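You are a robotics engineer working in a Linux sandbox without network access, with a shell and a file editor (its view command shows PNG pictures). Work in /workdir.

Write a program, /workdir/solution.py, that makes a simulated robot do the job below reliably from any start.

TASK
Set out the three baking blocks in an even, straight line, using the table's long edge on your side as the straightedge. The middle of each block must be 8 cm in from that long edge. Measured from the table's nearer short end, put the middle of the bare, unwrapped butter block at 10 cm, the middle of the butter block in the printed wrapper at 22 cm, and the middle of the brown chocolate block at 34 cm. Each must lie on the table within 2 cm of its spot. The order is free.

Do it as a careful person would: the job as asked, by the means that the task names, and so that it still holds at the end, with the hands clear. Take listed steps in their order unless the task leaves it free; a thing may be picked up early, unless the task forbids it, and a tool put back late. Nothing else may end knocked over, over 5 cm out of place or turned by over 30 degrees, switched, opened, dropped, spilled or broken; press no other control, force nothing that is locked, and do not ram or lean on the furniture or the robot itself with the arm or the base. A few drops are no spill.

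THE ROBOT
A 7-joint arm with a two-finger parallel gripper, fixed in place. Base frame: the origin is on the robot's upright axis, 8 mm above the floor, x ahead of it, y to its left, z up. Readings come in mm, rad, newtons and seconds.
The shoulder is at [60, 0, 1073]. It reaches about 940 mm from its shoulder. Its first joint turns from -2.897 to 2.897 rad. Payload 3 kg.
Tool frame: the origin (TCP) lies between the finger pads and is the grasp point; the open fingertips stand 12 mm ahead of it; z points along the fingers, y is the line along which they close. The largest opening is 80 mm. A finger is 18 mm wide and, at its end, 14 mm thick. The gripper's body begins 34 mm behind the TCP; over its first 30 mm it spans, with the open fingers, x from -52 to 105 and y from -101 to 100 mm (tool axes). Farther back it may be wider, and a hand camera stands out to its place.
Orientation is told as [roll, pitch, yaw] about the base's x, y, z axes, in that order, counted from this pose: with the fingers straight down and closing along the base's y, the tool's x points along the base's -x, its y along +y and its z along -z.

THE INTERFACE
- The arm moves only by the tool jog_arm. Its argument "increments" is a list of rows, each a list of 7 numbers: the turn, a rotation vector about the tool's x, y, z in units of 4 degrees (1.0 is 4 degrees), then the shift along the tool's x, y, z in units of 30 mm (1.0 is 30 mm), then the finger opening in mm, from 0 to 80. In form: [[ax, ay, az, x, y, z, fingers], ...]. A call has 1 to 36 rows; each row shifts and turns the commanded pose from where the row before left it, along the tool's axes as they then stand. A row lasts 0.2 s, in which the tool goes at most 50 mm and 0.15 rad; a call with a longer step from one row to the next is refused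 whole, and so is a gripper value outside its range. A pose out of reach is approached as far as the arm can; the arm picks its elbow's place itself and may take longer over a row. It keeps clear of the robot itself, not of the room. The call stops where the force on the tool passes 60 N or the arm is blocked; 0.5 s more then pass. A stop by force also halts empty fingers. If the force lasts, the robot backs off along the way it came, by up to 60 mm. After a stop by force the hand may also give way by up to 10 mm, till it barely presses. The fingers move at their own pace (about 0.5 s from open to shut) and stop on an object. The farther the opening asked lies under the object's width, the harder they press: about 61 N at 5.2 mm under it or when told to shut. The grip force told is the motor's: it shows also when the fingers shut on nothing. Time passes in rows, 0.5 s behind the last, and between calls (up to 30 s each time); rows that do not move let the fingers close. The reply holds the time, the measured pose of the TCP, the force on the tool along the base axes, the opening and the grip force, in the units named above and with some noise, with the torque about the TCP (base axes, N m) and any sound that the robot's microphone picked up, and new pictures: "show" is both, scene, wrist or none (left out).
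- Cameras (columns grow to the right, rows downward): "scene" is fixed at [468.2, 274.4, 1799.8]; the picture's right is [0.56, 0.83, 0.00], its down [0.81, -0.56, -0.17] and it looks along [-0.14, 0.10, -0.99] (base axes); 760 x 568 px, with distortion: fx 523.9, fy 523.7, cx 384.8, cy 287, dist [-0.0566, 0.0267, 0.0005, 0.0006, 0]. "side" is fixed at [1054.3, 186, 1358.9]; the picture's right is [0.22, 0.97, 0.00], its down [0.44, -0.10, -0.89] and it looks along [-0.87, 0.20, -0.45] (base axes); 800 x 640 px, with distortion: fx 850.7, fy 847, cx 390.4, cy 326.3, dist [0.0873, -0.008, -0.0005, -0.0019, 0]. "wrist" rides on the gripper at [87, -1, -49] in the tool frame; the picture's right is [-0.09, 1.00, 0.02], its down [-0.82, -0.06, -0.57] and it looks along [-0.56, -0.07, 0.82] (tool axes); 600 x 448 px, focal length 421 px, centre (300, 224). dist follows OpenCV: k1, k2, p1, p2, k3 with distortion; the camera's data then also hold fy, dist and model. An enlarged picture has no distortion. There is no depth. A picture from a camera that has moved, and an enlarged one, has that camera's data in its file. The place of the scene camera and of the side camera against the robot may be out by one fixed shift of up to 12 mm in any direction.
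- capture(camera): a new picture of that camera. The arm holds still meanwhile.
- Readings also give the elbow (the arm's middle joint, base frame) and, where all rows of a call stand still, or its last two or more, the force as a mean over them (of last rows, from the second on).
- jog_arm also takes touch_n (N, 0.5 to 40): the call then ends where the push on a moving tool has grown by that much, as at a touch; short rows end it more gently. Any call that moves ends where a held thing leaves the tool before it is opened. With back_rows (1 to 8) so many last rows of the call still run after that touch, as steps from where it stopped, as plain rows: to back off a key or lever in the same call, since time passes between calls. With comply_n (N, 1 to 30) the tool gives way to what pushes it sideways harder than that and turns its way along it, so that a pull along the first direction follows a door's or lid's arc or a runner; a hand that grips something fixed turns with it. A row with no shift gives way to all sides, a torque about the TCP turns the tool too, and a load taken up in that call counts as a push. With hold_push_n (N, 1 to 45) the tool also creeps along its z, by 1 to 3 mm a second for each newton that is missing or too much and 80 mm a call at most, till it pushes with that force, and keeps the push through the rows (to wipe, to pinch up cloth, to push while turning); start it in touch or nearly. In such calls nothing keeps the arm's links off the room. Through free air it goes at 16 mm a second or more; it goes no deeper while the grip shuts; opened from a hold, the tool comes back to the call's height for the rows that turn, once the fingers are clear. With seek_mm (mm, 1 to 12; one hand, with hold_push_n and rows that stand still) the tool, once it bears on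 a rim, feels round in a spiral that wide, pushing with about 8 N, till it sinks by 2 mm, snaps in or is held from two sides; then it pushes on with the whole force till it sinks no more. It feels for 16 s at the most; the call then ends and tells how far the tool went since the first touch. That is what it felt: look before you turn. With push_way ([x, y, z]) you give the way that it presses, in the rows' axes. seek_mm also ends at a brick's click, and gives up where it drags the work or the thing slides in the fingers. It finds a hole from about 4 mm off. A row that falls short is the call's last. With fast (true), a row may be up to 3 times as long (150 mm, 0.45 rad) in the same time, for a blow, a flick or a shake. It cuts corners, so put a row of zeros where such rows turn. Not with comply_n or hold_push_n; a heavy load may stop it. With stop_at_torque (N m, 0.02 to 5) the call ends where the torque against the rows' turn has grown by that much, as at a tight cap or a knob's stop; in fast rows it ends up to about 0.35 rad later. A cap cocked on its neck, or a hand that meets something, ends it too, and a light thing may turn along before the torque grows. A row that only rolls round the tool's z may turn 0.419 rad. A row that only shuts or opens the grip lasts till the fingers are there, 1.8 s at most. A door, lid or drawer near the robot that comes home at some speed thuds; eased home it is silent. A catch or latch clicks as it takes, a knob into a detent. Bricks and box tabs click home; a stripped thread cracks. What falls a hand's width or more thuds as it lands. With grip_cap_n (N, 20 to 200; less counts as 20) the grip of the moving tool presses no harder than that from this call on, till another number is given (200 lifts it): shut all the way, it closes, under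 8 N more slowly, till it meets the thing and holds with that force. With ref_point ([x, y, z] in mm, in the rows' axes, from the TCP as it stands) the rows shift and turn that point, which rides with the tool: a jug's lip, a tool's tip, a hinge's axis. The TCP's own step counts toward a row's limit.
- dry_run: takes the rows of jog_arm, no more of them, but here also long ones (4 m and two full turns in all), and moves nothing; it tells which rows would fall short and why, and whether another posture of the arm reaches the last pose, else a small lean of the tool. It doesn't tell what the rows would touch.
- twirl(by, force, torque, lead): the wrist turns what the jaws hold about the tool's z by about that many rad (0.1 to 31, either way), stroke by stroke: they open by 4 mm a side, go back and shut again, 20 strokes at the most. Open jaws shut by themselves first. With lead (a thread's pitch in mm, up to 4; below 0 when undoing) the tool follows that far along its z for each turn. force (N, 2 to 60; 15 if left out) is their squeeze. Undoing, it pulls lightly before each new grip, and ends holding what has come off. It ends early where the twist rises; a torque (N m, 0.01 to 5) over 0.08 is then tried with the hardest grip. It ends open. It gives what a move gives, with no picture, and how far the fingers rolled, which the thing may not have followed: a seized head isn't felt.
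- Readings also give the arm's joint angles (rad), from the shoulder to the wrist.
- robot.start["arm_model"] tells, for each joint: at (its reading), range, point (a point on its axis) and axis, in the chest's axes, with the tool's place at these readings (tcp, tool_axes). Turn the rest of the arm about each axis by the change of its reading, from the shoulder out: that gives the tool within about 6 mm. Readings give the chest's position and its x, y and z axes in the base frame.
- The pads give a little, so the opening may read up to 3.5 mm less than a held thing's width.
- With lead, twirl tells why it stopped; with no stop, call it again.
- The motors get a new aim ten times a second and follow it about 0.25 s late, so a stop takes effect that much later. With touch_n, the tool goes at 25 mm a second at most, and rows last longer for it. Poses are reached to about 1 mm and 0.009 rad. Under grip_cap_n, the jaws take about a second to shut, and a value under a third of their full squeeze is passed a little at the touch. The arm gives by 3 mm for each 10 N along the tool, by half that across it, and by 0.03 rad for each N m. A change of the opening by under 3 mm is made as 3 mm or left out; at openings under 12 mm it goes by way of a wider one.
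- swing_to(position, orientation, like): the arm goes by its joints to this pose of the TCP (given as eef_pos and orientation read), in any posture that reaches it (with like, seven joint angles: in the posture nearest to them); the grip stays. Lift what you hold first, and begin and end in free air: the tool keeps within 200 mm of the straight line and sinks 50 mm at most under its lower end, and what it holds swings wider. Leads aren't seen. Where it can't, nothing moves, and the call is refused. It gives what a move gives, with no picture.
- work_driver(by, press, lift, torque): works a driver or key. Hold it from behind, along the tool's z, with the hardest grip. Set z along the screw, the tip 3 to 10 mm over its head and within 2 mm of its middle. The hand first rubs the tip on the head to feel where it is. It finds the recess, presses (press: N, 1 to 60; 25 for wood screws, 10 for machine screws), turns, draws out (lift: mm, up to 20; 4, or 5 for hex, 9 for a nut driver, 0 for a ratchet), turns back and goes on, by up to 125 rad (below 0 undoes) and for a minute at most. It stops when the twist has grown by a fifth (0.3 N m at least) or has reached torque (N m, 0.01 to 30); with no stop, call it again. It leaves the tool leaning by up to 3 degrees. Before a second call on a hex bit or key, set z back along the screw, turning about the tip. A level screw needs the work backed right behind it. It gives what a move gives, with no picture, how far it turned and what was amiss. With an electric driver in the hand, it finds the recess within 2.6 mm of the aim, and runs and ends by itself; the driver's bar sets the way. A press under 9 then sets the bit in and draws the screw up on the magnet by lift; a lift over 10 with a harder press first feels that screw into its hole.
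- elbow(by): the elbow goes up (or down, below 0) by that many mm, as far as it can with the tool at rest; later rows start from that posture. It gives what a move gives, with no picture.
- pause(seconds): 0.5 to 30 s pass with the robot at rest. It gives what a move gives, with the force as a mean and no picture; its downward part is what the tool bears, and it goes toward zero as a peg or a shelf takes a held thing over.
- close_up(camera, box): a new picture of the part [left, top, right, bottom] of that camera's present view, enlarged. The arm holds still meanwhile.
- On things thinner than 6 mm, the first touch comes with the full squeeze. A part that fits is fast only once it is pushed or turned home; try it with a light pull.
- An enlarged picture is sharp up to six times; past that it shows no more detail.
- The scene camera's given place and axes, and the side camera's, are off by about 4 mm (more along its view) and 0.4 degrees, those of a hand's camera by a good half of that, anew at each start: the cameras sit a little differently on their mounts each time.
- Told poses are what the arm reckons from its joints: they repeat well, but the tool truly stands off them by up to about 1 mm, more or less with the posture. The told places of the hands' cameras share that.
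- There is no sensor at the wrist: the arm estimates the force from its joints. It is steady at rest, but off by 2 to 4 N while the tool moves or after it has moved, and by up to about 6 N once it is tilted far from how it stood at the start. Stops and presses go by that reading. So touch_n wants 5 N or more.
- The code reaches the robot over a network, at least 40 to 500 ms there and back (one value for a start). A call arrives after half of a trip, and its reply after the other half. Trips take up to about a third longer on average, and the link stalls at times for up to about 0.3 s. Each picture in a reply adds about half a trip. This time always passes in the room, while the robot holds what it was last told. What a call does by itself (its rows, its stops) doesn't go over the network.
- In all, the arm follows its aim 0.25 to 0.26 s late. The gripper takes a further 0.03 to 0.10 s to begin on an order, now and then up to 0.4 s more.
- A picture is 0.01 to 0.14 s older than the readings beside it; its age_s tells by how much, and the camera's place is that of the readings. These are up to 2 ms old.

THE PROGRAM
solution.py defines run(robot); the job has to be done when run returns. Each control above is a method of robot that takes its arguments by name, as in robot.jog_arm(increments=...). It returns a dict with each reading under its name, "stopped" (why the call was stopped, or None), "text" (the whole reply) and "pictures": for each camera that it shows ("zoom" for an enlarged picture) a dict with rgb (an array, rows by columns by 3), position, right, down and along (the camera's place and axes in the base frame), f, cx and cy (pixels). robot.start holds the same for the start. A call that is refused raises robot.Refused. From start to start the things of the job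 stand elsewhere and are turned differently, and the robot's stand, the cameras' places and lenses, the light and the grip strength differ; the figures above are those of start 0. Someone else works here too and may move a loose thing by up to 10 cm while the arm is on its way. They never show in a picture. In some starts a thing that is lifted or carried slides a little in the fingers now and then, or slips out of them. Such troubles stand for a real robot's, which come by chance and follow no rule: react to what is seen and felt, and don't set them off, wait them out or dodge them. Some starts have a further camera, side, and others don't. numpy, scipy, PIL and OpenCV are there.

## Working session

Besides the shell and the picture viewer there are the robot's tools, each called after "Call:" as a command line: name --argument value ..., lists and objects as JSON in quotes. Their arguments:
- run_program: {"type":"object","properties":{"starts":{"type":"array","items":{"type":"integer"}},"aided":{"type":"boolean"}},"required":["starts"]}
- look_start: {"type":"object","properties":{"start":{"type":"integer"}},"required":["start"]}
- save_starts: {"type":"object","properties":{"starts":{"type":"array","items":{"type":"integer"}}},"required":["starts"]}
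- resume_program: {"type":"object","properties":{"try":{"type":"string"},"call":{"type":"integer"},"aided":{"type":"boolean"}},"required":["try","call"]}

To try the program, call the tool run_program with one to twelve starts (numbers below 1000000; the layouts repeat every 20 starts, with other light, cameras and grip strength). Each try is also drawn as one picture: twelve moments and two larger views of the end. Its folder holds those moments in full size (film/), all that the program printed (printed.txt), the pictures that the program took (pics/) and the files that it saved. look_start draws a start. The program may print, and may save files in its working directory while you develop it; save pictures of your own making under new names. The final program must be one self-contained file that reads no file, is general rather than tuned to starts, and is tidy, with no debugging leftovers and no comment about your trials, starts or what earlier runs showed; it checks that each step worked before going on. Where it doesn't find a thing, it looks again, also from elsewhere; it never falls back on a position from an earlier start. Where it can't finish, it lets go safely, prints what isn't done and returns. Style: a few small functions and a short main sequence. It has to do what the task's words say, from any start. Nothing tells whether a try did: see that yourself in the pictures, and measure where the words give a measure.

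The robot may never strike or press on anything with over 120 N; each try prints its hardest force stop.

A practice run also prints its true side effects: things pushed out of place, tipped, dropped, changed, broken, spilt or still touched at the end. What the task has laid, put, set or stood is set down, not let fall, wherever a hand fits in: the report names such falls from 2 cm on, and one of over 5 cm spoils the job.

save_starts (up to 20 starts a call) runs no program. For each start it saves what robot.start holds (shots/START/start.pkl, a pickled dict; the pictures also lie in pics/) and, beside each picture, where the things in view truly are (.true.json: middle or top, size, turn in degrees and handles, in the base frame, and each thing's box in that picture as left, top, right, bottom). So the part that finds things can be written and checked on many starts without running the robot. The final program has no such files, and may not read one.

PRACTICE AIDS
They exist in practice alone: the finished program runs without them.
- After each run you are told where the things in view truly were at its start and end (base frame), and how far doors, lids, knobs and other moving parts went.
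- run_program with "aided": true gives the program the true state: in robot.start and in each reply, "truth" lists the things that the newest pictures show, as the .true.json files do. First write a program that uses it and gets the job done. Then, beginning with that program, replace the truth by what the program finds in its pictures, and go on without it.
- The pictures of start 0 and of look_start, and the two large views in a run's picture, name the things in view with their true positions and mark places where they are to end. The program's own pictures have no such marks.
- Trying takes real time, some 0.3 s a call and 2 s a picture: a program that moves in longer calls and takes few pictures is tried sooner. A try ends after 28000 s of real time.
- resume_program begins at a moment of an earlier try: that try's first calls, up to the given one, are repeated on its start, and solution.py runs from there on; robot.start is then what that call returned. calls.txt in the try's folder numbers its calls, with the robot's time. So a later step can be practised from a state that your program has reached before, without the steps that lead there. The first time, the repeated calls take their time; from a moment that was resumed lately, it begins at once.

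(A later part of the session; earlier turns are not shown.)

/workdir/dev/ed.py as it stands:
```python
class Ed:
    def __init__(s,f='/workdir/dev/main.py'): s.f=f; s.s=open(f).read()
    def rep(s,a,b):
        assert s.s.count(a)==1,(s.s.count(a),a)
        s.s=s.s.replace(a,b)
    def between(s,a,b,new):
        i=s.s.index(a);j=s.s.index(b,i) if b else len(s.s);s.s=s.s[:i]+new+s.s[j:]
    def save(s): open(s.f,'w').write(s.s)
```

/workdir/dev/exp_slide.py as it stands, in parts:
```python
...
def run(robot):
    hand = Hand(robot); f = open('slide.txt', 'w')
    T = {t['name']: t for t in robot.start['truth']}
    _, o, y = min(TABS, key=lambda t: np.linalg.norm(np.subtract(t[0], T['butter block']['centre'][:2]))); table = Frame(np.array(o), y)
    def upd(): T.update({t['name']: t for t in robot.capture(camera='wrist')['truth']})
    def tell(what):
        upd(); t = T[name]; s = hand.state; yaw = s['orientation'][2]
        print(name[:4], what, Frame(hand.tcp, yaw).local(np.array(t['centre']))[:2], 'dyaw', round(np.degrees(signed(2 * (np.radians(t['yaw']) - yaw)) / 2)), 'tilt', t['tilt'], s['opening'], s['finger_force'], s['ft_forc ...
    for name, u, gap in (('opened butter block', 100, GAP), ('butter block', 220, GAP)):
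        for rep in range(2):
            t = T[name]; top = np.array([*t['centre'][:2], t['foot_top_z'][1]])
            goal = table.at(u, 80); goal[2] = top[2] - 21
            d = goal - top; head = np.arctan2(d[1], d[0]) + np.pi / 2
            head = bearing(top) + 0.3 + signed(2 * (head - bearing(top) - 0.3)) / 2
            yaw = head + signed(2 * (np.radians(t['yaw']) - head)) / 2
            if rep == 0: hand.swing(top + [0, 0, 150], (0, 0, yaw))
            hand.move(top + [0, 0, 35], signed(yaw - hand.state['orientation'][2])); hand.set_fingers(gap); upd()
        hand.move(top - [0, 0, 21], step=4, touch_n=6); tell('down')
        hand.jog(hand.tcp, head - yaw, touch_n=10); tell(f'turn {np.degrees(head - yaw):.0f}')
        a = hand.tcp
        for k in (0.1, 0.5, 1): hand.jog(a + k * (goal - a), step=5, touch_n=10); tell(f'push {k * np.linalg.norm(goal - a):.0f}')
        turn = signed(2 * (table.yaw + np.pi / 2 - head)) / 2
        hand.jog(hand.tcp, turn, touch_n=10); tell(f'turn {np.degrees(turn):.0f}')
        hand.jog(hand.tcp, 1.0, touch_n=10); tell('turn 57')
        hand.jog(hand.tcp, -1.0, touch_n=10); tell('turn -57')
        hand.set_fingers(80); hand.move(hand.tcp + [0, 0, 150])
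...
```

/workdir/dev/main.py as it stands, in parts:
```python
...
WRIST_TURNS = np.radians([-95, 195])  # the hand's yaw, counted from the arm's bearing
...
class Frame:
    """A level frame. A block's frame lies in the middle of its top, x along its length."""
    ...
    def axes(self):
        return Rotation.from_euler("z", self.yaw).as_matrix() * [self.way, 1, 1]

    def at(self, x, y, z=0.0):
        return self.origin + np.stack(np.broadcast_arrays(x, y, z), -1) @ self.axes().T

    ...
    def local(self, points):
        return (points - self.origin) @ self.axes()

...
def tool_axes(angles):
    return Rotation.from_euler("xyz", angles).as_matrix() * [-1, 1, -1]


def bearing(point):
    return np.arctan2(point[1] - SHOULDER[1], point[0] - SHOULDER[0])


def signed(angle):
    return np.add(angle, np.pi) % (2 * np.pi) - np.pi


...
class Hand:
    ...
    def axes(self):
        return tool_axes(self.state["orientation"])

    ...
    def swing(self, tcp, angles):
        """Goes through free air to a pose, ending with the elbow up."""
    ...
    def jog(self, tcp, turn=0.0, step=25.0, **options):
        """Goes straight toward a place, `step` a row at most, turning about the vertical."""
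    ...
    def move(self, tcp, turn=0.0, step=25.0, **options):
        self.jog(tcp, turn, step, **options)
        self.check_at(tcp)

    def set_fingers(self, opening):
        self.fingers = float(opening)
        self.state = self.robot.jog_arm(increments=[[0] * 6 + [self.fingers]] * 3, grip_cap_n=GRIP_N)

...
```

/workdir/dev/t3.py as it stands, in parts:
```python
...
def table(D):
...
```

```bash
cd /workdir && tail -n 20 runs/021_start*/slide.txt
```

```text
==> runs/021_start0/slide.txt <==
open down [-0.6 -0.4] dyaw 0 tilt 0 68.1 0.2 [2.0, -0.9, 1.5] 
open turn -69 [-0.9  0.4] dyaw 14 tilt 0 68.4 1.8 [0.1, -0.7, 1.4] 
open push 20 [-1.1 -0.1] dyaw 14 tilt 0 68.1 1.4 [0.1, -1.9, 2.0] 
open push 99 [ 2.5 -2.7] dyaw 1 tilt 0 68.1 0.5 [0.9, -2.4, 0.3] 
open push 198 [ 3.  -2.9] dyaw 0 tilt 0 68.1 0.1 [0.4, -2.0, 0.5] 
open turn 9 [ 3.9 -1.8] dyaw -8 tilt 0 68.1 0.2 [-0.8, -0.5, 1.0] 
open turn 57 [ 6.8 -1.5] dyaw -14 tilt 0 68.4 1.5 [-0.2, -1.7, -0.2] 
open turn -57 [7.2 2. ] dyaw 15 tilt 0 68.4 2.0 [0.1, -0.4, -0.6] 
butt down [ 0.3 -0.4] dyaw 0 tilt 0 68.1 0.1 [1.3, -0.3, -0.4] 
butt turn 9 [ 0.2 -0.4] dyaw -9 tilt 0 68.1 0.0 [0.7, -0.7, 1.2] 
butt push 33 [ 0.2 -1.4] dyaw -6 tilt 0 68.1 0.2 [0.5, -2.2, 0.1] 
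butt push 164 [-2.3 -2.7] dyaw 0 tilt 0 68.1 0.1 [1.4, -0.9, 1.5] 
butt push 329 [-2.5 -2.8] dyaw 0 tilt 0 68.1 0.4 [0.7, -0.7, 0.1] 
butt turn -9 [-3.5 -1.9] dyaw 8 tilt 0 68.1 0.0 [-1.1, -0.1, 1.1] 
butt turn 57 [-2.   1.3] dyaw -14 tilt 0 66.0 47.4 [1.4, -0.6, 2.0] 
butt turn -57 [-2.9  1. ] dyaw -14 tilt 0 66.0 46.0 [-0.2, 0.6, 1.9] 

==> runs/021_start1/slide.txt <==
open down [-0.4  0.5] dyaw 0 tilt 0 68.1 0.0 [0.3, -0.8, 0.1] 
open turn 42 [-0.1  0.5] dyaw -14 tilt 0 68.1 1.6 [-0.4, -0.6, 0.7] 
open push 36 [-0.4 -0.4] dyaw -8 tilt 0 68.1 1.0 [-0.2, -0.9, 0.5] 
open push 181 [-3.3 -1.9] dyaw 0 tilt 0 68.1 0.7 [0.2, 0.7, 0.6] 
open push 361 [-3.1 -2. ] dyaw 0 tilt 0 68.1 0.1 [0.6, -0.2, 0.2] 
open turn -24 [-4.4 -1. ] dyaw 13 tilt 0 68.1 0.9 [-0.1, 0.4, 0.2] 
open turn 57 [-3.5  1.2] dyaw -14 tilt 0 68.4 1.6 [-0.9, 0.8, 0.9] 
open turn -57 [-4.2 -0.9] dyaw 14 tilt 0 68.4 1.3 [0.9, -0.4, -0.7] 
butt down [-0.4 -0.2] dyaw 0 tilt 0 68.1 0.0 [-1.0, -0.6, 0.7] 
butt turn 13 [-0.2  0.1] dyaw -13 tilt 0 68.1 0.3 [-0.1, 0.2, 0.4] 
butt push 33 [ 1.1 -0.8] dyaw -9 tilt 0 68.1 0.1 [0.5, -0.1, -0.6] 
butt push 166 [ 0.9 -2.8] dyaw 0 tilt 0 68.1 0.4 [1.0, -0.3, 0.8] 
butt push 332 [ 0.9 -2.5] dyaw 0 tilt 0 68.1 0.4 [-0.3, -0.7, 0.6] 
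butt turn -13 [-0.5 -0.3] dyaw 11 tilt 0 68.1 0.3 [1.5, 1.7, 0.6] 
butt turn 57 [ 1.1 -0.1] dyaw -16 tilt 0 68.7 2.8 [-0.1, -0.2, 0.7] 
butt turn -57 [0.6 0.7] dyaw -5 tilt 0 68.1 0.0 [0.0, -0.1, -1.3] stopped in row 3: 

==> runs/021_start12/slide.txt <==
open down [-0.2  0.3] dyaw 0 tilt 0 68.0 0.0 [1.1, -0.9, -0.7] 
open turn 52 [-1.1 -0.2] dyaw -13 tilt 0 66.1 2.1 [0.1, 0.0, -0.3] 
open push 42 [-1.5 -2.4] dyaw -5 tilt 0 69.2 0.4 [1.4, -1.1, -1.5] 
open push 208 [-4.3 -3.9] dyaw 1 tilt 0 69.2 0.1 [-0.1, -0.2, -0.8] 
open push 417 [-4.1 -3.9] dyaw 0 tilt 0 69.2 0.5 [0.6, -0.6, -0.3] 
open turn -3 [-4.8 -3.3] dyaw 3 tilt 0 69.2 0.1 [0.7, -0.2, 0.2] 
open turn 57 [-3.8  0.9] dyaw -15 tilt 0 67.3 1.8 [0.0, 0.0, -1.7] 
open turn -57 [-3.8 -1.8] dyaw 13 tilt 0 66.9 1.3 [0.2, 0.2, -0.6] 
butt down [ 0.1 -0.1] dyaw 0 tilt 0 68.0 0.0 [-0.3, -0.9, -0.1] 
butt turn 13 [0.1 0.1] dyaw -13 tilt 0 68.0 0.0 [0.0, -0.1, -1.1] 
butt push 50 [ 1.5 -1.6] dyaw -8 tilt 0 68.0 0.5 [0.0, -1.0, -1.4] 
butt push 251 [ 0.2 -2.7] dyaw 0 tilt 0 68.0 0.6 [1.4, -1.1, -0.3] 
butt push 501 [ 1.2 -3.2] dyaw 0 tilt 0 68.0 0.2 [0.9, 0.4, -1.0] 
butt turn -11 [-0.4 -1. ] dyaw 9 tilt 0 68.0 0.5 [1.2, -0.2, -1.0] 
butt turn 57 [-0.5  0.7] dyaw -15 tilt 0 69.2 5.1 [0.0, -1.0, -0.9] 
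butt turn -57 [-0.2 -0.4] dyaw -2 tilt 0 67.6 0.1 [0.6, 0.0, -1.2] stopped in row 3: 

==> runs/021_start4/slide.txt <==
open down [ 1.1 -0.6] dyaw 0 tilt 0 68.0 0.1 [0.1, -1.1, 0.5] 
open turn -59 [0.3 0.1] dyaw 16 tilt 0 68.2 1.6 [0.2, -1.7, 1.2] 
open push 39 [ 2.2 -1.3] dyaw 7 tilt 0 68.0 0.1 [0.0, -2.5, 0.5] 
open push 194 [ 4.5 -3.3] dyaw 0 tilt 0 68.0 0.1 [0.3, -1.7, -0.2] 
open push 388 [ 4.5 -3.2] dyaw 0 tilt 0 68.0 0.1 [0.4, -0.8, -0.7] 
open turn 2 [ 4.7 -2.9] dyaw -2 tilt 0 68.0 0.0 [0.1, -1.1, 0.2] 
open turn 57 [ 6.5 -1.5] dyaw -15 tilt 0 68.2 1.1 [0.2, -1.4, -0.7] 
open turn -57 [7.  1.9] dyaw 15 tilt 0 68.1 0.9 [0.5, -1.2, -0.6] 
butt down [-0.7  0.4] dyaw 0 tilt 0 68.0 0.1 [1.2, -1.2, 0.3] 
butt turn 0 [-0.7  0.4] dyaw 0 tilt 0 68.0 0.0 [1.3, -1.2, 0.3] 
butt push 42 [ 0.5 -3.6] dyaw 0 tilt 0 68.0 0.1 [0.7, -1.8, -1.4] 
butt push 212 [ 1.4 -3.6] dyaw 0 tilt 0 68.1 0.0 [0.3, -0.6, 0.2] 
butt push 424 [ 2.2 -2.6] dyaw 0 tilt 0 68.0 0.1 [-0.2, -1.2, -0.1] 
butt turn -0 [ 2.2 -2.1] dyaw 0 tilt 0 68.0 0.0 [-0.4, -1.2, -0.1] 
butt turn 57 [ 3.4 -1.3] dyaw -16 tilt 0 68.4 2.4 [0.3, 0.0, 0.2] 
butt turn -57 [4.8 1.2] dyaw 16 tilt 0 68.4 2.1 [0.4, -1.3, 0.1] 

==> runs/021_start5/slide.txt <==
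open down [ 0.1 -0.3] dyaw 0 tilt 0 68.0 0.0 [0.5, 0.0, 2.5] 
open turn 1 [ 0.1 -0.2] dyaw -1 tilt 0 68.0 0.0 [0.7, 0.9, 1.7] 
open push 39 [-0.7 -2.8] dyaw 0 tilt 0 68.0 0.2 [1.3, -1.2, 0.6] 
open push 193 [ 1.  -3.3] dyaw 0 tilt 0 68.0 0.4 [0.9, -0.3, 0.6] 
open push 386 [ 0.7 -2.8] dyaw 0 tilt 0 68.0 0.0 [1.4, 0.1, -1.3] 
open turn -20 [-0.4 -0.2] dyaw 13 tilt 0 68.0 0.5 [1.5, 0.7, 0.6] 
open turn 57 [-1.4  0.7] dyaw -14 tilt 0 68.0 0.1 [0.6, 0.6, 0.6] 
open turn -57 [-2.2 -0.9] dyaw 13 tilt 0 68.0 0.3 [0.8, 0.7, 0.1] 
butt down [-0.  -0.1] dyaw 0 tilt 0 68.0 0.0 [-0.6, 0.4, 1.8] 
butt turn -3 [ 0.  -0.1] dyaw 3 tilt 0 68.0 0.1 [0.2, 0.4, 0.9] 
butt push 33 [ 0.7 -3. ] dyaw 0 tilt 0 68.0 0.3 [0.8, 0.4, 0.4] 
butt push 163 [-0.7 -2.8] dyaw 0 tilt 0 68.0 0.5 [2.1, -0.6, 0.1] 
butt push 326 [-0.6 -3. ] dyaw 0 tilt 0 68.0 1.1 [1.6, -1.0, 0.4] 
butt turn 3 [-0.3 -2.4] dyaw -3 tilt 0 68.0 0.1 [1.2, -0.5, 0.3] 
butt turn 57 [1.1 0.2] dyaw -15 tilt 0 68.7 3.3 [-0.7, 1.1, -0.5] 
butt turn -57 [1.1 0.6] dyaw -2 tilt 0 68.0 0.0 [-0.4, 0.6, -0.1] stopped in row 3: 

==> runs/021_start6/slide.txt <==
open down [-0.1  0.1] dyaw 0 tilt 0 68.0 0.1 [0.0, -0.5, -0.5] 
open turn -83 [1.3 0.6] dyaw 16 tilt 0 68.2 0.5 [0.2, -1.5, -0.9] 
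open push 30 [ 1.4 -0.5] dyaw 10 tilt 0 68.0 0.1 [-0.3, -1.0, -1.2] 
open push 152 [ 4.5 -2.9] dyaw 0 tilt 0 68.1 0.1 [-0.4, -2.3, -0.7] 
open push 304 [ 2.7 -3.2] dyaw 0 tilt 0 68.1 0.1 [0.1, -1.5, 0.3] 
open turn -24 [2.2 0.1] dyaw 14 tilt 0 68.1 0.0 [-1.0, -1.6, 1.0] 
open turn 57 [ 1.6 -0.1] dyaw -16 tilt 0 68.6 1.8 [-1.2, -1.7, -0.5] 
open turn -57 [2.5 0.5] dyaw 15 tilt 0 68.1 0.3 [-1.1, -0.4, 0.5] 
butt down [ 0.5 -0.4] dyaw 0 tilt 0 68.0 0.1 [-0.1, 0.1, -0.2] 
butt turn 21 [-0.1 -0.4] dyaw -16 tilt 0 68.9 2.9 [1.4, -1.0, -0.4] 
butt push 31 [0.9 0.1] dyaw -14 tilt 0 68.2 0.8 [0.3, -2.3, 1.1] stopped in row 3: 
butt push 154 [ 5.4 -3.1] dyaw -1 tilt 0 68.2 0.5 [2.0, -2.2, 1.1] 
butt push 308 [ 5. -3.] dyaw 0 tilt 0 68.2 1.1 [2.5, -1.6, -0.3] 
butt turn -21 [3.1 0.3] dyaw 15 tilt 0 68.6 2.7 [-0.4, -0.5, -0.8] 
butt turn 57 [ 3.6 -0.9] dyaw -17 tilt 0 69.7 5.2 [-0.4, -1.0, -0.4] 
butt turn -57 [ 3.7 -0.3] dyaw -8 tilt 0 68.0 0.1 [-1.0, -1.9, -0.1] stopped in row 2: 

==> runs/021_start8/slide.txt <==
open down [ 0.6 -0.4] dyaw 0 tilt 0 67.9 0.0 [0.9, 0.5, 1.4] 
open turn 37 [ 0.1 -0.7] dyaw -14 tilt 0 68.2 0.6 [0.1, 0.1, 0.9] 
open push 44 [ 3.4 -2.5] dyaw -6 tilt 0 68.2 0.0 [1.6, -0.2, 0.1] 
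open push 218 [ 4.8 -3.2] dyaw 0 tilt 0 67.9 0.2 [0.7, -0.2, 1.3] 
open push 436 [ 5.4 -3.7] dyaw 0 tilt 0 67.9 0.1 [1.6, -0.1, 0.3] 
open turn 1 [ 5.4 -3.8] dyaw -1 tilt 0 67.9 0.1 [1.3, 0.1, 0.7] 
open turn 57 [ 9.3 -2.3] dyaw -15 tilt 0 68.2 0.9 [0.2, 0.1, 2.0] 
open turn -57 [11.   1.9] dyaw 14 tilt 0 68.2 0.7 [0.0, -0.1, -0.8] 
butt down [0.3 0.4] dyaw 0 tilt 0 67.9 0.0 [-0.2, 0.2, 2.0] 
butt turn 5 [0.6 0.6] dyaw -5 tilt 0 67.9 0.0 [-0.1, 2.4, 0.6] 
butt push 47 [-0.3 -3.4] dyaw -1 tilt 0 67.9 0.1 [1.6, -1.2, 0.3] 
butt push 236 [ 0.2 -3. ] dyaw 0 tilt 0 68.2 0.7 [1.8, -0.1, 0.4] 
butt push 473 [ 0.8 -3.9] dyaw 0 tilt 0 68.2 0.3 [1.3, -1.3, 1.1] 
butt turn -5 [ 0.5 -3. ] dyaw 4 tilt 0 67.9 0.4 [1.4, 0.3, 0.5] 
butt turn 57 [ 1.6 -0.2] dyaw -14 tilt 0 68.2 1.8 [0.7, 0.3, -0.1] 
butt turn -57 [1.8 0.3] dyaw 14 tilt 0 68.2 1.1 [0.8, 1.0, 0.6] 

==> runs/021_start9/slide.txt <==
open down [-0.  -0.2] dyaw 0 tilt 0 68.0 0.2 [-2.0, -0.3, 0.8] 
open turn -18 [ 0.3 -0. ] dyaw 14 tilt 0 68.0 0.2 [-2.9, -1.0, 2.3] 
open push 34 [-1.2 -2.4] dyaw 6 tilt 0 68.0 0.4 [0.4, -0.9, 1.5] 
open push 169 [ 0.3 -2.9] dyaw 0 tilt 0 68.0 0.0 [0.7, -1.2, -1.3] 
open push 338 [ 0.1 -2.9] dyaw 0 tilt 0 68.0 0.0 [0.2, 0.2, 0.7] 
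open turn -33 [0.1 0.5] dyaw 14 tilt 0 68.2 1.1 [-1.0, 0.9, 0.5] 
open turn 57 [-0.7 -0.1] dyaw -14 tilt 0 68.2 2.0 [-0.6, 0.4, 0.9] 
open turn -57 [1.6 0.8] dyaw 4 tilt 0 67.9 0.1 [-0.2, 0.5, 1.8] 
butt down [-0.3 -0.4] dyaw 0 tilt 0 67.9 0.1 [-0.1, 0.4, 3.2] 
butt turn -7 [-0.2 -0.2] dyaw 7 tilt 0 67.9 0.0 [-1.1, 0.8, 1.9] 
butt push 23 [ 0.2 -2.7] dyaw 3 tilt 0 68.0 0.7 [1.3, -1.6, 1.3] 
butt push 114 [ 0.4 -2.7] dyaw 0 tilt 0 68.0 0.5 [-0.7, -3.8, 1.1] 
butt push 229 [ 0.2 -2.7] dyaw 0 tilt 0 67.9 0.4 [0.4, -2.2, 1.1] 
butt turn 7 [ 0.5 -1. ] dyaw -7 tilt 0 67.9 0.4 [0.7, -1.1, 2.9] 
butt turn 57 [ 1.3 -0.7] dyaw -15 tilt 0 68.4 2.8 [-1.6, 0.3, 1.8] 
butt turn -57 [ 1.  -0.8] dyaw -4 tilt 0 67.9 0.2 [-2.6, 0.1, 0.7] stopped in row 2: 
```

```bash
cd /workdir && python3 - <<'E'
import sys; sys.path.insert(0,'dev')
from ed import Ed
import shutil; shutil.copy('dev/exp_slide.py','dev/exp_push.py')
e=Ed('dev/exp_push.py')
e.rep("signed(2 * (np.radians(t['yaw']) - yaw)) / 2)), 'tilt'","signed(4 * (np.radians(t['yaw']) - yaw)) / 4)), 'tilt'")
e.between("    for name, u, gap in",None,'''    def push(goal, end, skip=0):
        for rep in range(2):
            t = T[name]; top = np.array([*t['centre'][:2], t['foot_top_z'][1]]); goal[2] = top[2]
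            d = goal - top; head = np.arctan2(d[1], d[0])
            q = sorted(range(4), key=lambda q: abs(signed(np.radians(t['yaw']) + q * np.pi / 2 - head)))[skip]
            h0 = np.radians(t['yaw']) + q * np.pi / 2
            flip = min((0, np.pi), key=lambda f: abs(signed(head + f - bearing(top) - WRIST_TURNS.mean())))
            if rep == 0: hand.swing(top + [0, 0, 150], (0, 0, h0 + flip))
            hand.move(top + [0, 0, 40], signed(h0 + flip - hand.state['orientation'][2])); hand.set_fingers(min(t['size'][1 - q % 2] - 36, 60)); upd()
        back = t['size'][q % 2] / 2 + 9; L = np.linalg.norm(d)
        from scipy.interpolate import CubicHermiteSpline
        c = CubicHermiteSpline([0, 1], [top, goal], [L * Frame(0, h).axes()[:, 0] for h in (h0, end)])
        ts = np.linspace(0, 1, int(L / 5) + 2); P = c(ts); H = np.unwrap(np.arctan2(*c(ts, 1).T[1::-1]))
        hand.move(Frame(top, h0).at(-back - 8, 0, 25)); hand.move(Frame(top, h0).at(-back - 8, 0, -23), step=3, touch_n=6)
        tell(f'down q{q} turn {np.degrees(H[-1] - H[0]):.0f} R {(np.linalg.norm(np.diff(P, axis=0), axis=1) / np.abs(np.diff(H))).min():.0f} L {L:.0f}')
        hand.jog(Frame(top, h0).at(-back, 0, -23), step=3, touch_n=8)
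        for part in np.array_split(np.arange(1, len(ts)), max(2, len(ts) // 30 + 1)):
            p, a, rows = hand.tcp, hand.axes, []
            for i in part:
                p2, a2 = Frame(P[i], H[i]).at(-back, 0, -23), tool_axes((0, 0, H[i] + flip))
                rows.append([*np.degrees(Rotation.from_matrix(a.T @ a2).as_rotvec()) / 4, *(p2 - p) @ a / 30, hand.fingers]); p, a = p2, a2
            hand.state = robot.jog_arm(increments=np.array(rows).tolist(), touch_n=8); tell('push')
        print('   error', table.local(np.array(T[name]['centre']))[:2] - table.local(goal)[:2], file=f)
        hand.move(Frame(hand.tcp, H[-1]).at(-8, 0)); hand.move(hand.tcp + [0, 0, 150]); hand.set_fingers(80)
    for name, u in (('opened butter block', 100), ('butter block', 220)):
        try:
            push(table.at(u, 110), table.yaw + np.pi)
            push(table.at(u, 60), table.yaw - np.pi / 2)
            push(table.at(u + 40, 140), table.yaw + 0.5)
        except Failed as e: print(e); hand.jog(hand.tcp + [0, 0, 150])
''')
e.save()
E
cat dev/main.py dev/exp_push.py | sed 's/, grip_cap_n=GRIP_N//' > solution.py
```

```text
(no output)
```

Call:
run_program --starts '[0,1,4,5,6,8,9,12]' --aided true

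```text
start 0: the program ran to its end; ended at 200 s after 108 calls; force stops 0; side effects: none; picture: runs/022_start0/film.png
truly, at the start (base frame, mm): opened butter block middle [384.0, 411.0, 911.0], turned 103.0 degrees; butter block middle [616.0, 286.0, 913.0], turned -137.0 degrees; chocolate block middle [481.0, 554.0, 892.0], turned -137.0 degrees
truly, at the end (base frame, mm): opened butter block middle [345.0, 602.0, 911.0], turned 84.0 degrees; butter block middle [427.0, 514.0, 913.0], turned -161.0 degrees; chocolate block middle [507.0, 572.0, 892.0], turned -153.0 degrees

start 1: the program ran to its end; ended at 191 s after 112 calls; force stops 0; side effects: none; picture: runs/022_start1/film.png
truly, at the start (base frame, mm): opened butter block middle [558.0, 470.0, 924.0], turned -150.0 degrees; butter block middle [593.0, 338.0, 926.0], turned -132.0 degrees; chocolate block middle [339.0, 695.0, 905.0], turned -132.0 degrees
truly, at the end (base frame, mm): opened butter block middle [268.0, 601.0, 924.0], turned -178.0 degrees; butter block middle [371.0, 525.0, 926.0], turned -158.0 degrees; chocolate block middle [339.0, 695.0, 905.0], turned -132.0 degrees

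start 4: the program ran to its end; ended at 190 s after 112 calls; force stops 0; side effects: none; picture: runs/022_start4/film.png
truly, at the start (base frame, mm): opened butter block middle [489.0, 368.0, 915.0], turned 109.0 degrees; butter block middle [623.0, 285.0, 917.0], turned -128.0 degrees; chocolate block middle [415.0, 680.0, 896.0], turned -128.0 degrees
truly, at the end (base frame, mm): opened butter block middle [259.0, 655.0, 915.0], turned 92.0 degrees; butter block middle [353.0, 580.0, 917.0], turned -151.0 degrees; chocolate block middle [415.0, 680.0, 896.0], turned -128.0 degrees; steel measuring cup middle [701.0, 471.0, 916.0], turned 1.0 degrees

start 5: the program ran to its end; ended at 227 s after 112 calls; force stops 0; side effects: none; picture: runs/022_start5/film.png
truly, at the start (base frame, mm): opened butter block middle [562.0, 416.0, 914.0], turned -113.0 degrees; butter block middle [522.0, 246.0, 916.0], turned -132.0 degrees; chocolate block middle [320.0, 724.0, 895.0], turned -132.0 degrees
truly, at the end (base frame, mm): opened butter block middle [259.0, 582.0, 914.0], turned 178.0 degrees; butter block middle [361.0, 503.0, 916.0], turned -160.0 degrees; chocolate block middle [320.0, 724.0, 895.0], turned -132.0 degrees; steel measuring cup middle [720.0, 379.0, 916.0], turned -12.0 degrees

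start 6: the program crashed; ended at 155 s after 106 calls; force stops 0; side effects: the hand isn't clear of butter; picture: runs/022_start6/film.png
truly, at the start (base frame, mm): opened butter block middle [538.0, 443.0, 912.0], turned -24.0 degrees; front work table top [1050.0, 228.0, 883.0], turned -131.0 degrees; butter block middle [627.0, 346.0, 914.0], turned -131.0 degrees; chocolate block middle [418.0, 714.0, 893.0], turned -131.0 degrees
truly, at the end (base frame, mm): opened butter block middle [286.0, 547.0, 912.0], turned -124.0 degrees; front work table top [1050.0, 228.0, 883.0], turned -131.0 degrees; butter block middle [318.0, 441.0, 914.0], turned -50.0 degrees; chocolate block middle [418.0, 714.0, 893.0], turned -131.0 degrees
Traceback (most recent call last):
  File "solution.py", line 685, in run
    push(table.at(u + 40, 140), table.yaw + 0.5)
    ~~~~^^^^^^^^^^^^^^^^^^^^^^^^^^^^^^^^^^^^^^^^
  File "solution.py", line 678, in push
    hand.state = robot.jog_arm(increments=np.array(rows).tolist(), touch_n=8); tell('push')
                 ~~~~~~~~~~~~~^^^^^^^^^^^^^^^^^^^^^^^^^^^^^^^^^^^^^^^^^^^^^^^
Refused: row 1 steps farther than a row can; nothing moved

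start 8: the program ran to its end; ended at 180 s after 114 calls; force stops 0; side effects: none; picture: runs/022_start8/film.png
truly, at the start (base frame, mm): opened butter block middle [571.0, 315.0, 909.0], turned 14.0 degrees; front work table top [1049.0, 329.0, 881.0], turned -128.0 degrees; butter block middle [722.0, 259.0, 911.0], turned -128.0 degrees; chocolate block middle [353.0, 657.0, 890.0], turned -128.0 degrees
truly, at the end (base frame, mm): opened butter block middle [287.0, 619.0, 909.0], turned 1.0 degrees; front work table top [1049.0, 329.0, 881.0], turned -128.0 degrees; butter block middle [393.0, 548.0, 911.0], turned -154.0 degrees; chocolate block middle [367.0, 664.0, 890.0], turned -126.0 degrees

start 9: the program ran to its end; ended at 167 s after 108 calls; force stops 0; side effects: none; picture: runs/022_start9/film.png
truly, at the start (base frame, mm): opened butter block middle [607.0, 492.0, 919.0], turned -83.0 degrees; butter block middle [505.0, 293.0, 921.0], turned -134.0 degrees; chocolate block middle [451.0, 783.0, 900.0], turned -134.0 degrees
truly, at the end (base frame, mm): opened butter block middle [337.0, 573.0, 919.0], turned 174.0 degrees; butter block middle [427.0, 496.0, 921.0], turned -159.0 degrees; chocolate block middle [451.0, 783.0, 900.0], turned -134.0 degrees

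start 12: the program ran to its end; ended at 210 s after 114 calls; force stops 0; side effects: none; picture: runs/022_start12/film.png
truly, at the start (base frame, mm): opened butter block middle [581.0, 206.0, 921.0], turned -5.0 degrees; front work table top [1049.0, 118.0, 892.0], turned -136.0 degrees; butter block middle [699.0, 100.0, 923.0], turned -136.0 degrees; chocolate block middle [470.0, 577.0, 902.0], turned -136.0 degrees
truly, at the end (base frame, mm): opened butter block middle [350.0, 512.0, 921.0], turned -101.0 degrees; front work table top [1049.0, 118.0, 892.0], turned -136.0 degrees; butter block middle [425.0, 424.0, 923.0], turned -162.0 degrees; chocolate block middle [470.0, 577.0, 902.0], turned -136.0 degrees
```

```bash
cd /workdir && for f in runs/022_start*/slide.txt; do echo $f; awk '/down/{printf "%s %s %s %s %s %s %s %s |",$1,$3,$4,$5,$6,$7,$8,$9} /push/{last=$0; if(/stopped/)printf " STOP"; if(!/tilt 0/)printf " TILT"} /error/{sub(/.*push/,"",last); print last,$0}' $f; done
```

```text
runs/022_start0/slide.txt
open q0 turn 30 R 251 L 205 | [50.2  6.8] dyaw -1 tilt 0 26.0 0.0 [0.7, -1.0, 0.7]     error [-1.2 -7.6]
open q1 turn 1 R 198 L 42 | [-40.7  -1.3] dyaw 0 tilt 0 43.9 0.0 [0.4, 0.9, -0.4]     error [1.7 0.1]
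open q3 turn -61 R 52 L 89 | [-44.7   7.7] dyaw 7 tilt 0 43.9 0.1 [0.5, -1.9, 0.1]     error [ 8.6 -4.7]
butt q3 turn 0 R 142 L 274 | [41.3 -1.9] dyaw 0 tilt 0 59.8 0.0 [2.1, -1.5, 1.2]     error [-1.2  0.9]
butt q0 turn 0 R 393 L 51 | [-69.2  -1.2] dyaw 0 tilt 0 26.3 0.0 [1.2, -0.4, 0.0]     error [ 1.3 -0.7]
butt q2 turn -61 R 52 L 89 | [-63.5 -13.4] dyaw 37 tilt 0 26.5 0.1 [0.7, -0.7, -0.2]     error [-10.7   9.4]
runs/022_start1/slide.txt
open q3 turn 18 R 109 L 350 | [41.9  6.9] dyaw -1 tilt 0 44.1 0.0 [0.4, 0.2, 0.7]     error [-1.8 -6.7]
open q0 turn 1 R 154 L 43 | [-50.6  -0.6] dyaw 0 tilt 0 26.1 0.1 [-0.2, 0.6, 0.4]     error [ 0.9 -1.5]
open q2 turn -61 R 53 L 90 | [-54.    6.2] dyaw 17 tilt 0 25.8 0.1 [-0.5, -0.6, 1.3]     error [ 6.8 -2.5]
butt q3 turn 0 R 399 L 326 | [42.4  0.1] dyaw 0 tilt 0 60.0 0.0 [0.6, -0.7, 0.3]     error [-1.7  0.4]
butt q0 turn 0 R 272 L 50 | [-70.1  -0.6] dyaw 0 tilt 0 26.4 0.1 [0.5, 0.4, -0.4]     error [ 1.2 -2.1]
butt q2 turn -61 R 52 L 91 | [-64.4  -8.8] dyaw 35 tilt 0 26.4 0.2 [0.4, -0.2, 1.6]     error [-7.3  5.4]
runs/022_start12/slide.txt
open q2 turn -41 R 146 L 417 | [ 49.6 -10.2] dyaw 2 tilt 0 25.8 0.0 [0.1, -1.0, -0.2]     error [ 0.4 11.6]
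open q3 turn -1 R 594 L 62 | [-41.2   0.9] dyaw 0 tilt 0 44.1 0.6 [0.5, 0.9, 1.0]     error [-1.3 -0.7]
open q1 turn -61 R 57 L 91 | [-43.4   3.1] dyaw 3 tilt 0 44.1 0.0 [-0.8, 0.6, -1.2]     error [ 4.7 -1.4]
butt q3 turn -0 R 10830 L 455 | [41.8 -4.5] dyaw 0 tilt 0 60.0 0.8 [1.9, -0.6, -0.1]     error [-2.1  5.1]
butt q0 turn -0 R 267 L 55 | [-69.6  -0.7] dyaw 0 tilt 0 25.5 0.0 [0.4, 0.9, 0.1]     error [ 1.1 -2.1]
butt q2 turn -61 R 52 L 91 | STOP [70.6  5.4] dyaw 27 tilt 0 26.2 0.0 [0.4, 1.1, -0.6] stopped in row 9:     error [-8.6  1.2]
runs/022_start4/slide.txt
open q0 turn 34 R 124 L 322 | [49.7 13.2] dyaw -1 tilt 0 26.3 0.0 [-0.4, -2.4, -0.1]     error [ -1.  -13.2]
open q1 turn 1 R 180 L 37 | [-40.9   0.9] dyaw 0 tilt 0 43.9 0.0 [0.4, -1.3, -0.4]     error [ 0.8 -1.2]
open q3 turn -61 R 53 L 90 | [-45.2   7.5] dyaw 7 tilt 0 43.9 0.0 [0.0, 0.4, -0.9]     error [ 8.7 -4.4]
butt q3 turn 0 R 1139 L 425 | [41.4 -0.9] dyaw 0 tilt 0 60.1 0.0 [0.3, -1.0, 0.1]     error [-2.4  0.7]
butt q0 turn 0 R 194 L 51 | [-69.6   0.2] dyaw 1 tilt 0 26.3 0.1 [0.5, -1.1, -0.5]     error [ 0.4 -1.6]
butt q2 turn -62 R 54 L 91 | [-62.8 -13.8] dyaw 38 tilt 0 26.5 0.3 [-0.7, -2.4, 1.2]     error [-10.6   9.5]
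runs/022_start5/slide.txt
open q3 turn -19 R 370 L 377 | [41.2  1.8] dyaw 0 tilt 0 44.1 0.1 [2.5, -0.2, 0.2]     error [-0.8 -1.8]
open q0 turn 0 R 543 L 48 | [-50.4   0.8] dyaw 0 tilt 0 25.6 0.1 [1.8, 2.0, 0.2]     error [-0.6 -1.4]
open q2 turn -61 R 56 L 91 | [-55.4   6.1] dyaw 14 tilt 0 26.5 0.0 [-0.6, 1.5, -1.2]     error [ 9.6 -2.6]
butt q3 turn -2 R 642 L 388 | [41.  -2.2] dyaw 0 tilt 0 59.4 0.5 [2.5, 0.3, 0.4]     error [-1.6  3.2]
butt q0 turn 0 R 332 L 53 | [-69.4   0.6] dyaw 0 tilt 0 26.5 0.1 [0.9, 1.9, 1.3]     error [-0.9 -1.3]
butt q2 turn -61 R 56 L 91 | [-66.   -7.9] dyaw 33 tilt 0 25.8 0.0 [-2.7, 1.3, 0.9]     error [-5.9  5.4]
runs/022_start6/slide.txt
open q2 turn -17 R 221 L 293 | [49.1 -6. ] dyaw 1 tilt 0 26.3 0.3 [-0.2, -1.1, -1.3]     error [-0.1  6.3]
open q3 turn -1 R 970 L 56 | [-41.7   1.4] dyaw 0 tilt 0 43.9 0.1 [-0.6, -1.3, -0.5]     error [-1.3 -1.8]
open q1 turn -61 R 57 L 92 | [-42.7   6.6] dyaw 3 tilt 0 43.9 0.1 [-0.9, -1.0, 0.5]     error [ 5.2 -4.2]
butt q3 turn 1 R 108 L 274 | STOP [45.8 -6. ] dyaw 0 tilt 0 60.1 0.1 [-0.5, -1.5, -0.6] stopped in row 8:     error [90.7 39.7]
butt q3 turn 56 R 47 L 128 | [48.3 -7.2] dyaw -7 tilt 0 60.1 0.0 [0.0, -0.7, -0.6]     error [-7.7 -9. ]
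butt q1 turn -54 R 62 L 101 | STOPruns/022_start8/slide.txt
open q1 turn 38 R 214 L 439 | [39.9  6.6] dyaw 0 tilt 0 44.1 0.0 [1.1, -0.8, 0.3]     error [ 1.1 -7.8]
open q2 turn 0 R 302 L 42 | [-51.4   0.8] dyaw 0 tilt 0 25.5 0.1 [1.3, 0.3, 0.5]     error [-0.8 -2.4]
open q0 turn -61 R 56 L 92 | [-54.9   7. ] dyaw 11 tilt 0 25.5 0.1 [-1.1, -0.3, 0.6]     error [ 8.8 -3. ]
butt q3 turn 0 R 3381 L 471 | [41.1 -2.2] dyaw 0 tilt 0 59.8 0.0 [1.5, -0.8, 0.1]     error [-2.3  2.1]
butt q0 turn 0 R 220 L 52 | [-70.2  -0.7] dyaw 0 tilt 0 25.5 0.0 [1.0, 1.4, 0.8]     error [ 0.4 -1.6]
butt q2 turn -61 R 54 L 91 | [65.2  9.7] dyaw 36 tilt 0 25.9 0.1 [-0.2, 0.0, 2.5]     error [-6.7  6.2]
runs/022_start9/slide.txt
open q3 turn -52 R 130 L 262 | [41.2 -6.5] dyaw 1 tilt 0 43.9 0.1 [0.0, -1.3, 0.5]     error [-1.6  7.2]
open q0 turn -1 R 480 L 57 | [-49.8   0. ] dyaw 0 tilt 0 25.7 0.1 [-0.1, 1.4, 2.2]     error [ 0.3 -0.9]
open q2 turn -61 R 54 L 90 | [-54.7   5.1] dyaw 11 tilt 0 26.3 0.1 [-1.6, 0.3, 1.6]     error [ 6.9 -2.5]
butt q3 turn 0 R 158 L 235 | [41.4 -3.3] dyaw 0 tilt 0 59.9 0.4 [0.9, -1.1, 1.9]     error [-0.7  4.3]
butt q0 turn 0 R 804 L 54 | [-69.2  -1.8] dyaw 0 tilt 0 25.6 0.0 [1.0, 1.0, 2.5]     error [ 1.2 -0.9]
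butt q2 turn -61 R 53 L 90 | STOP [68.   8.7] dyaw 30 tilt 0 26.5 0.0 [-1.8, -0.1, 0.8] stopped in row 9:     error [-9.8  2.8]
```

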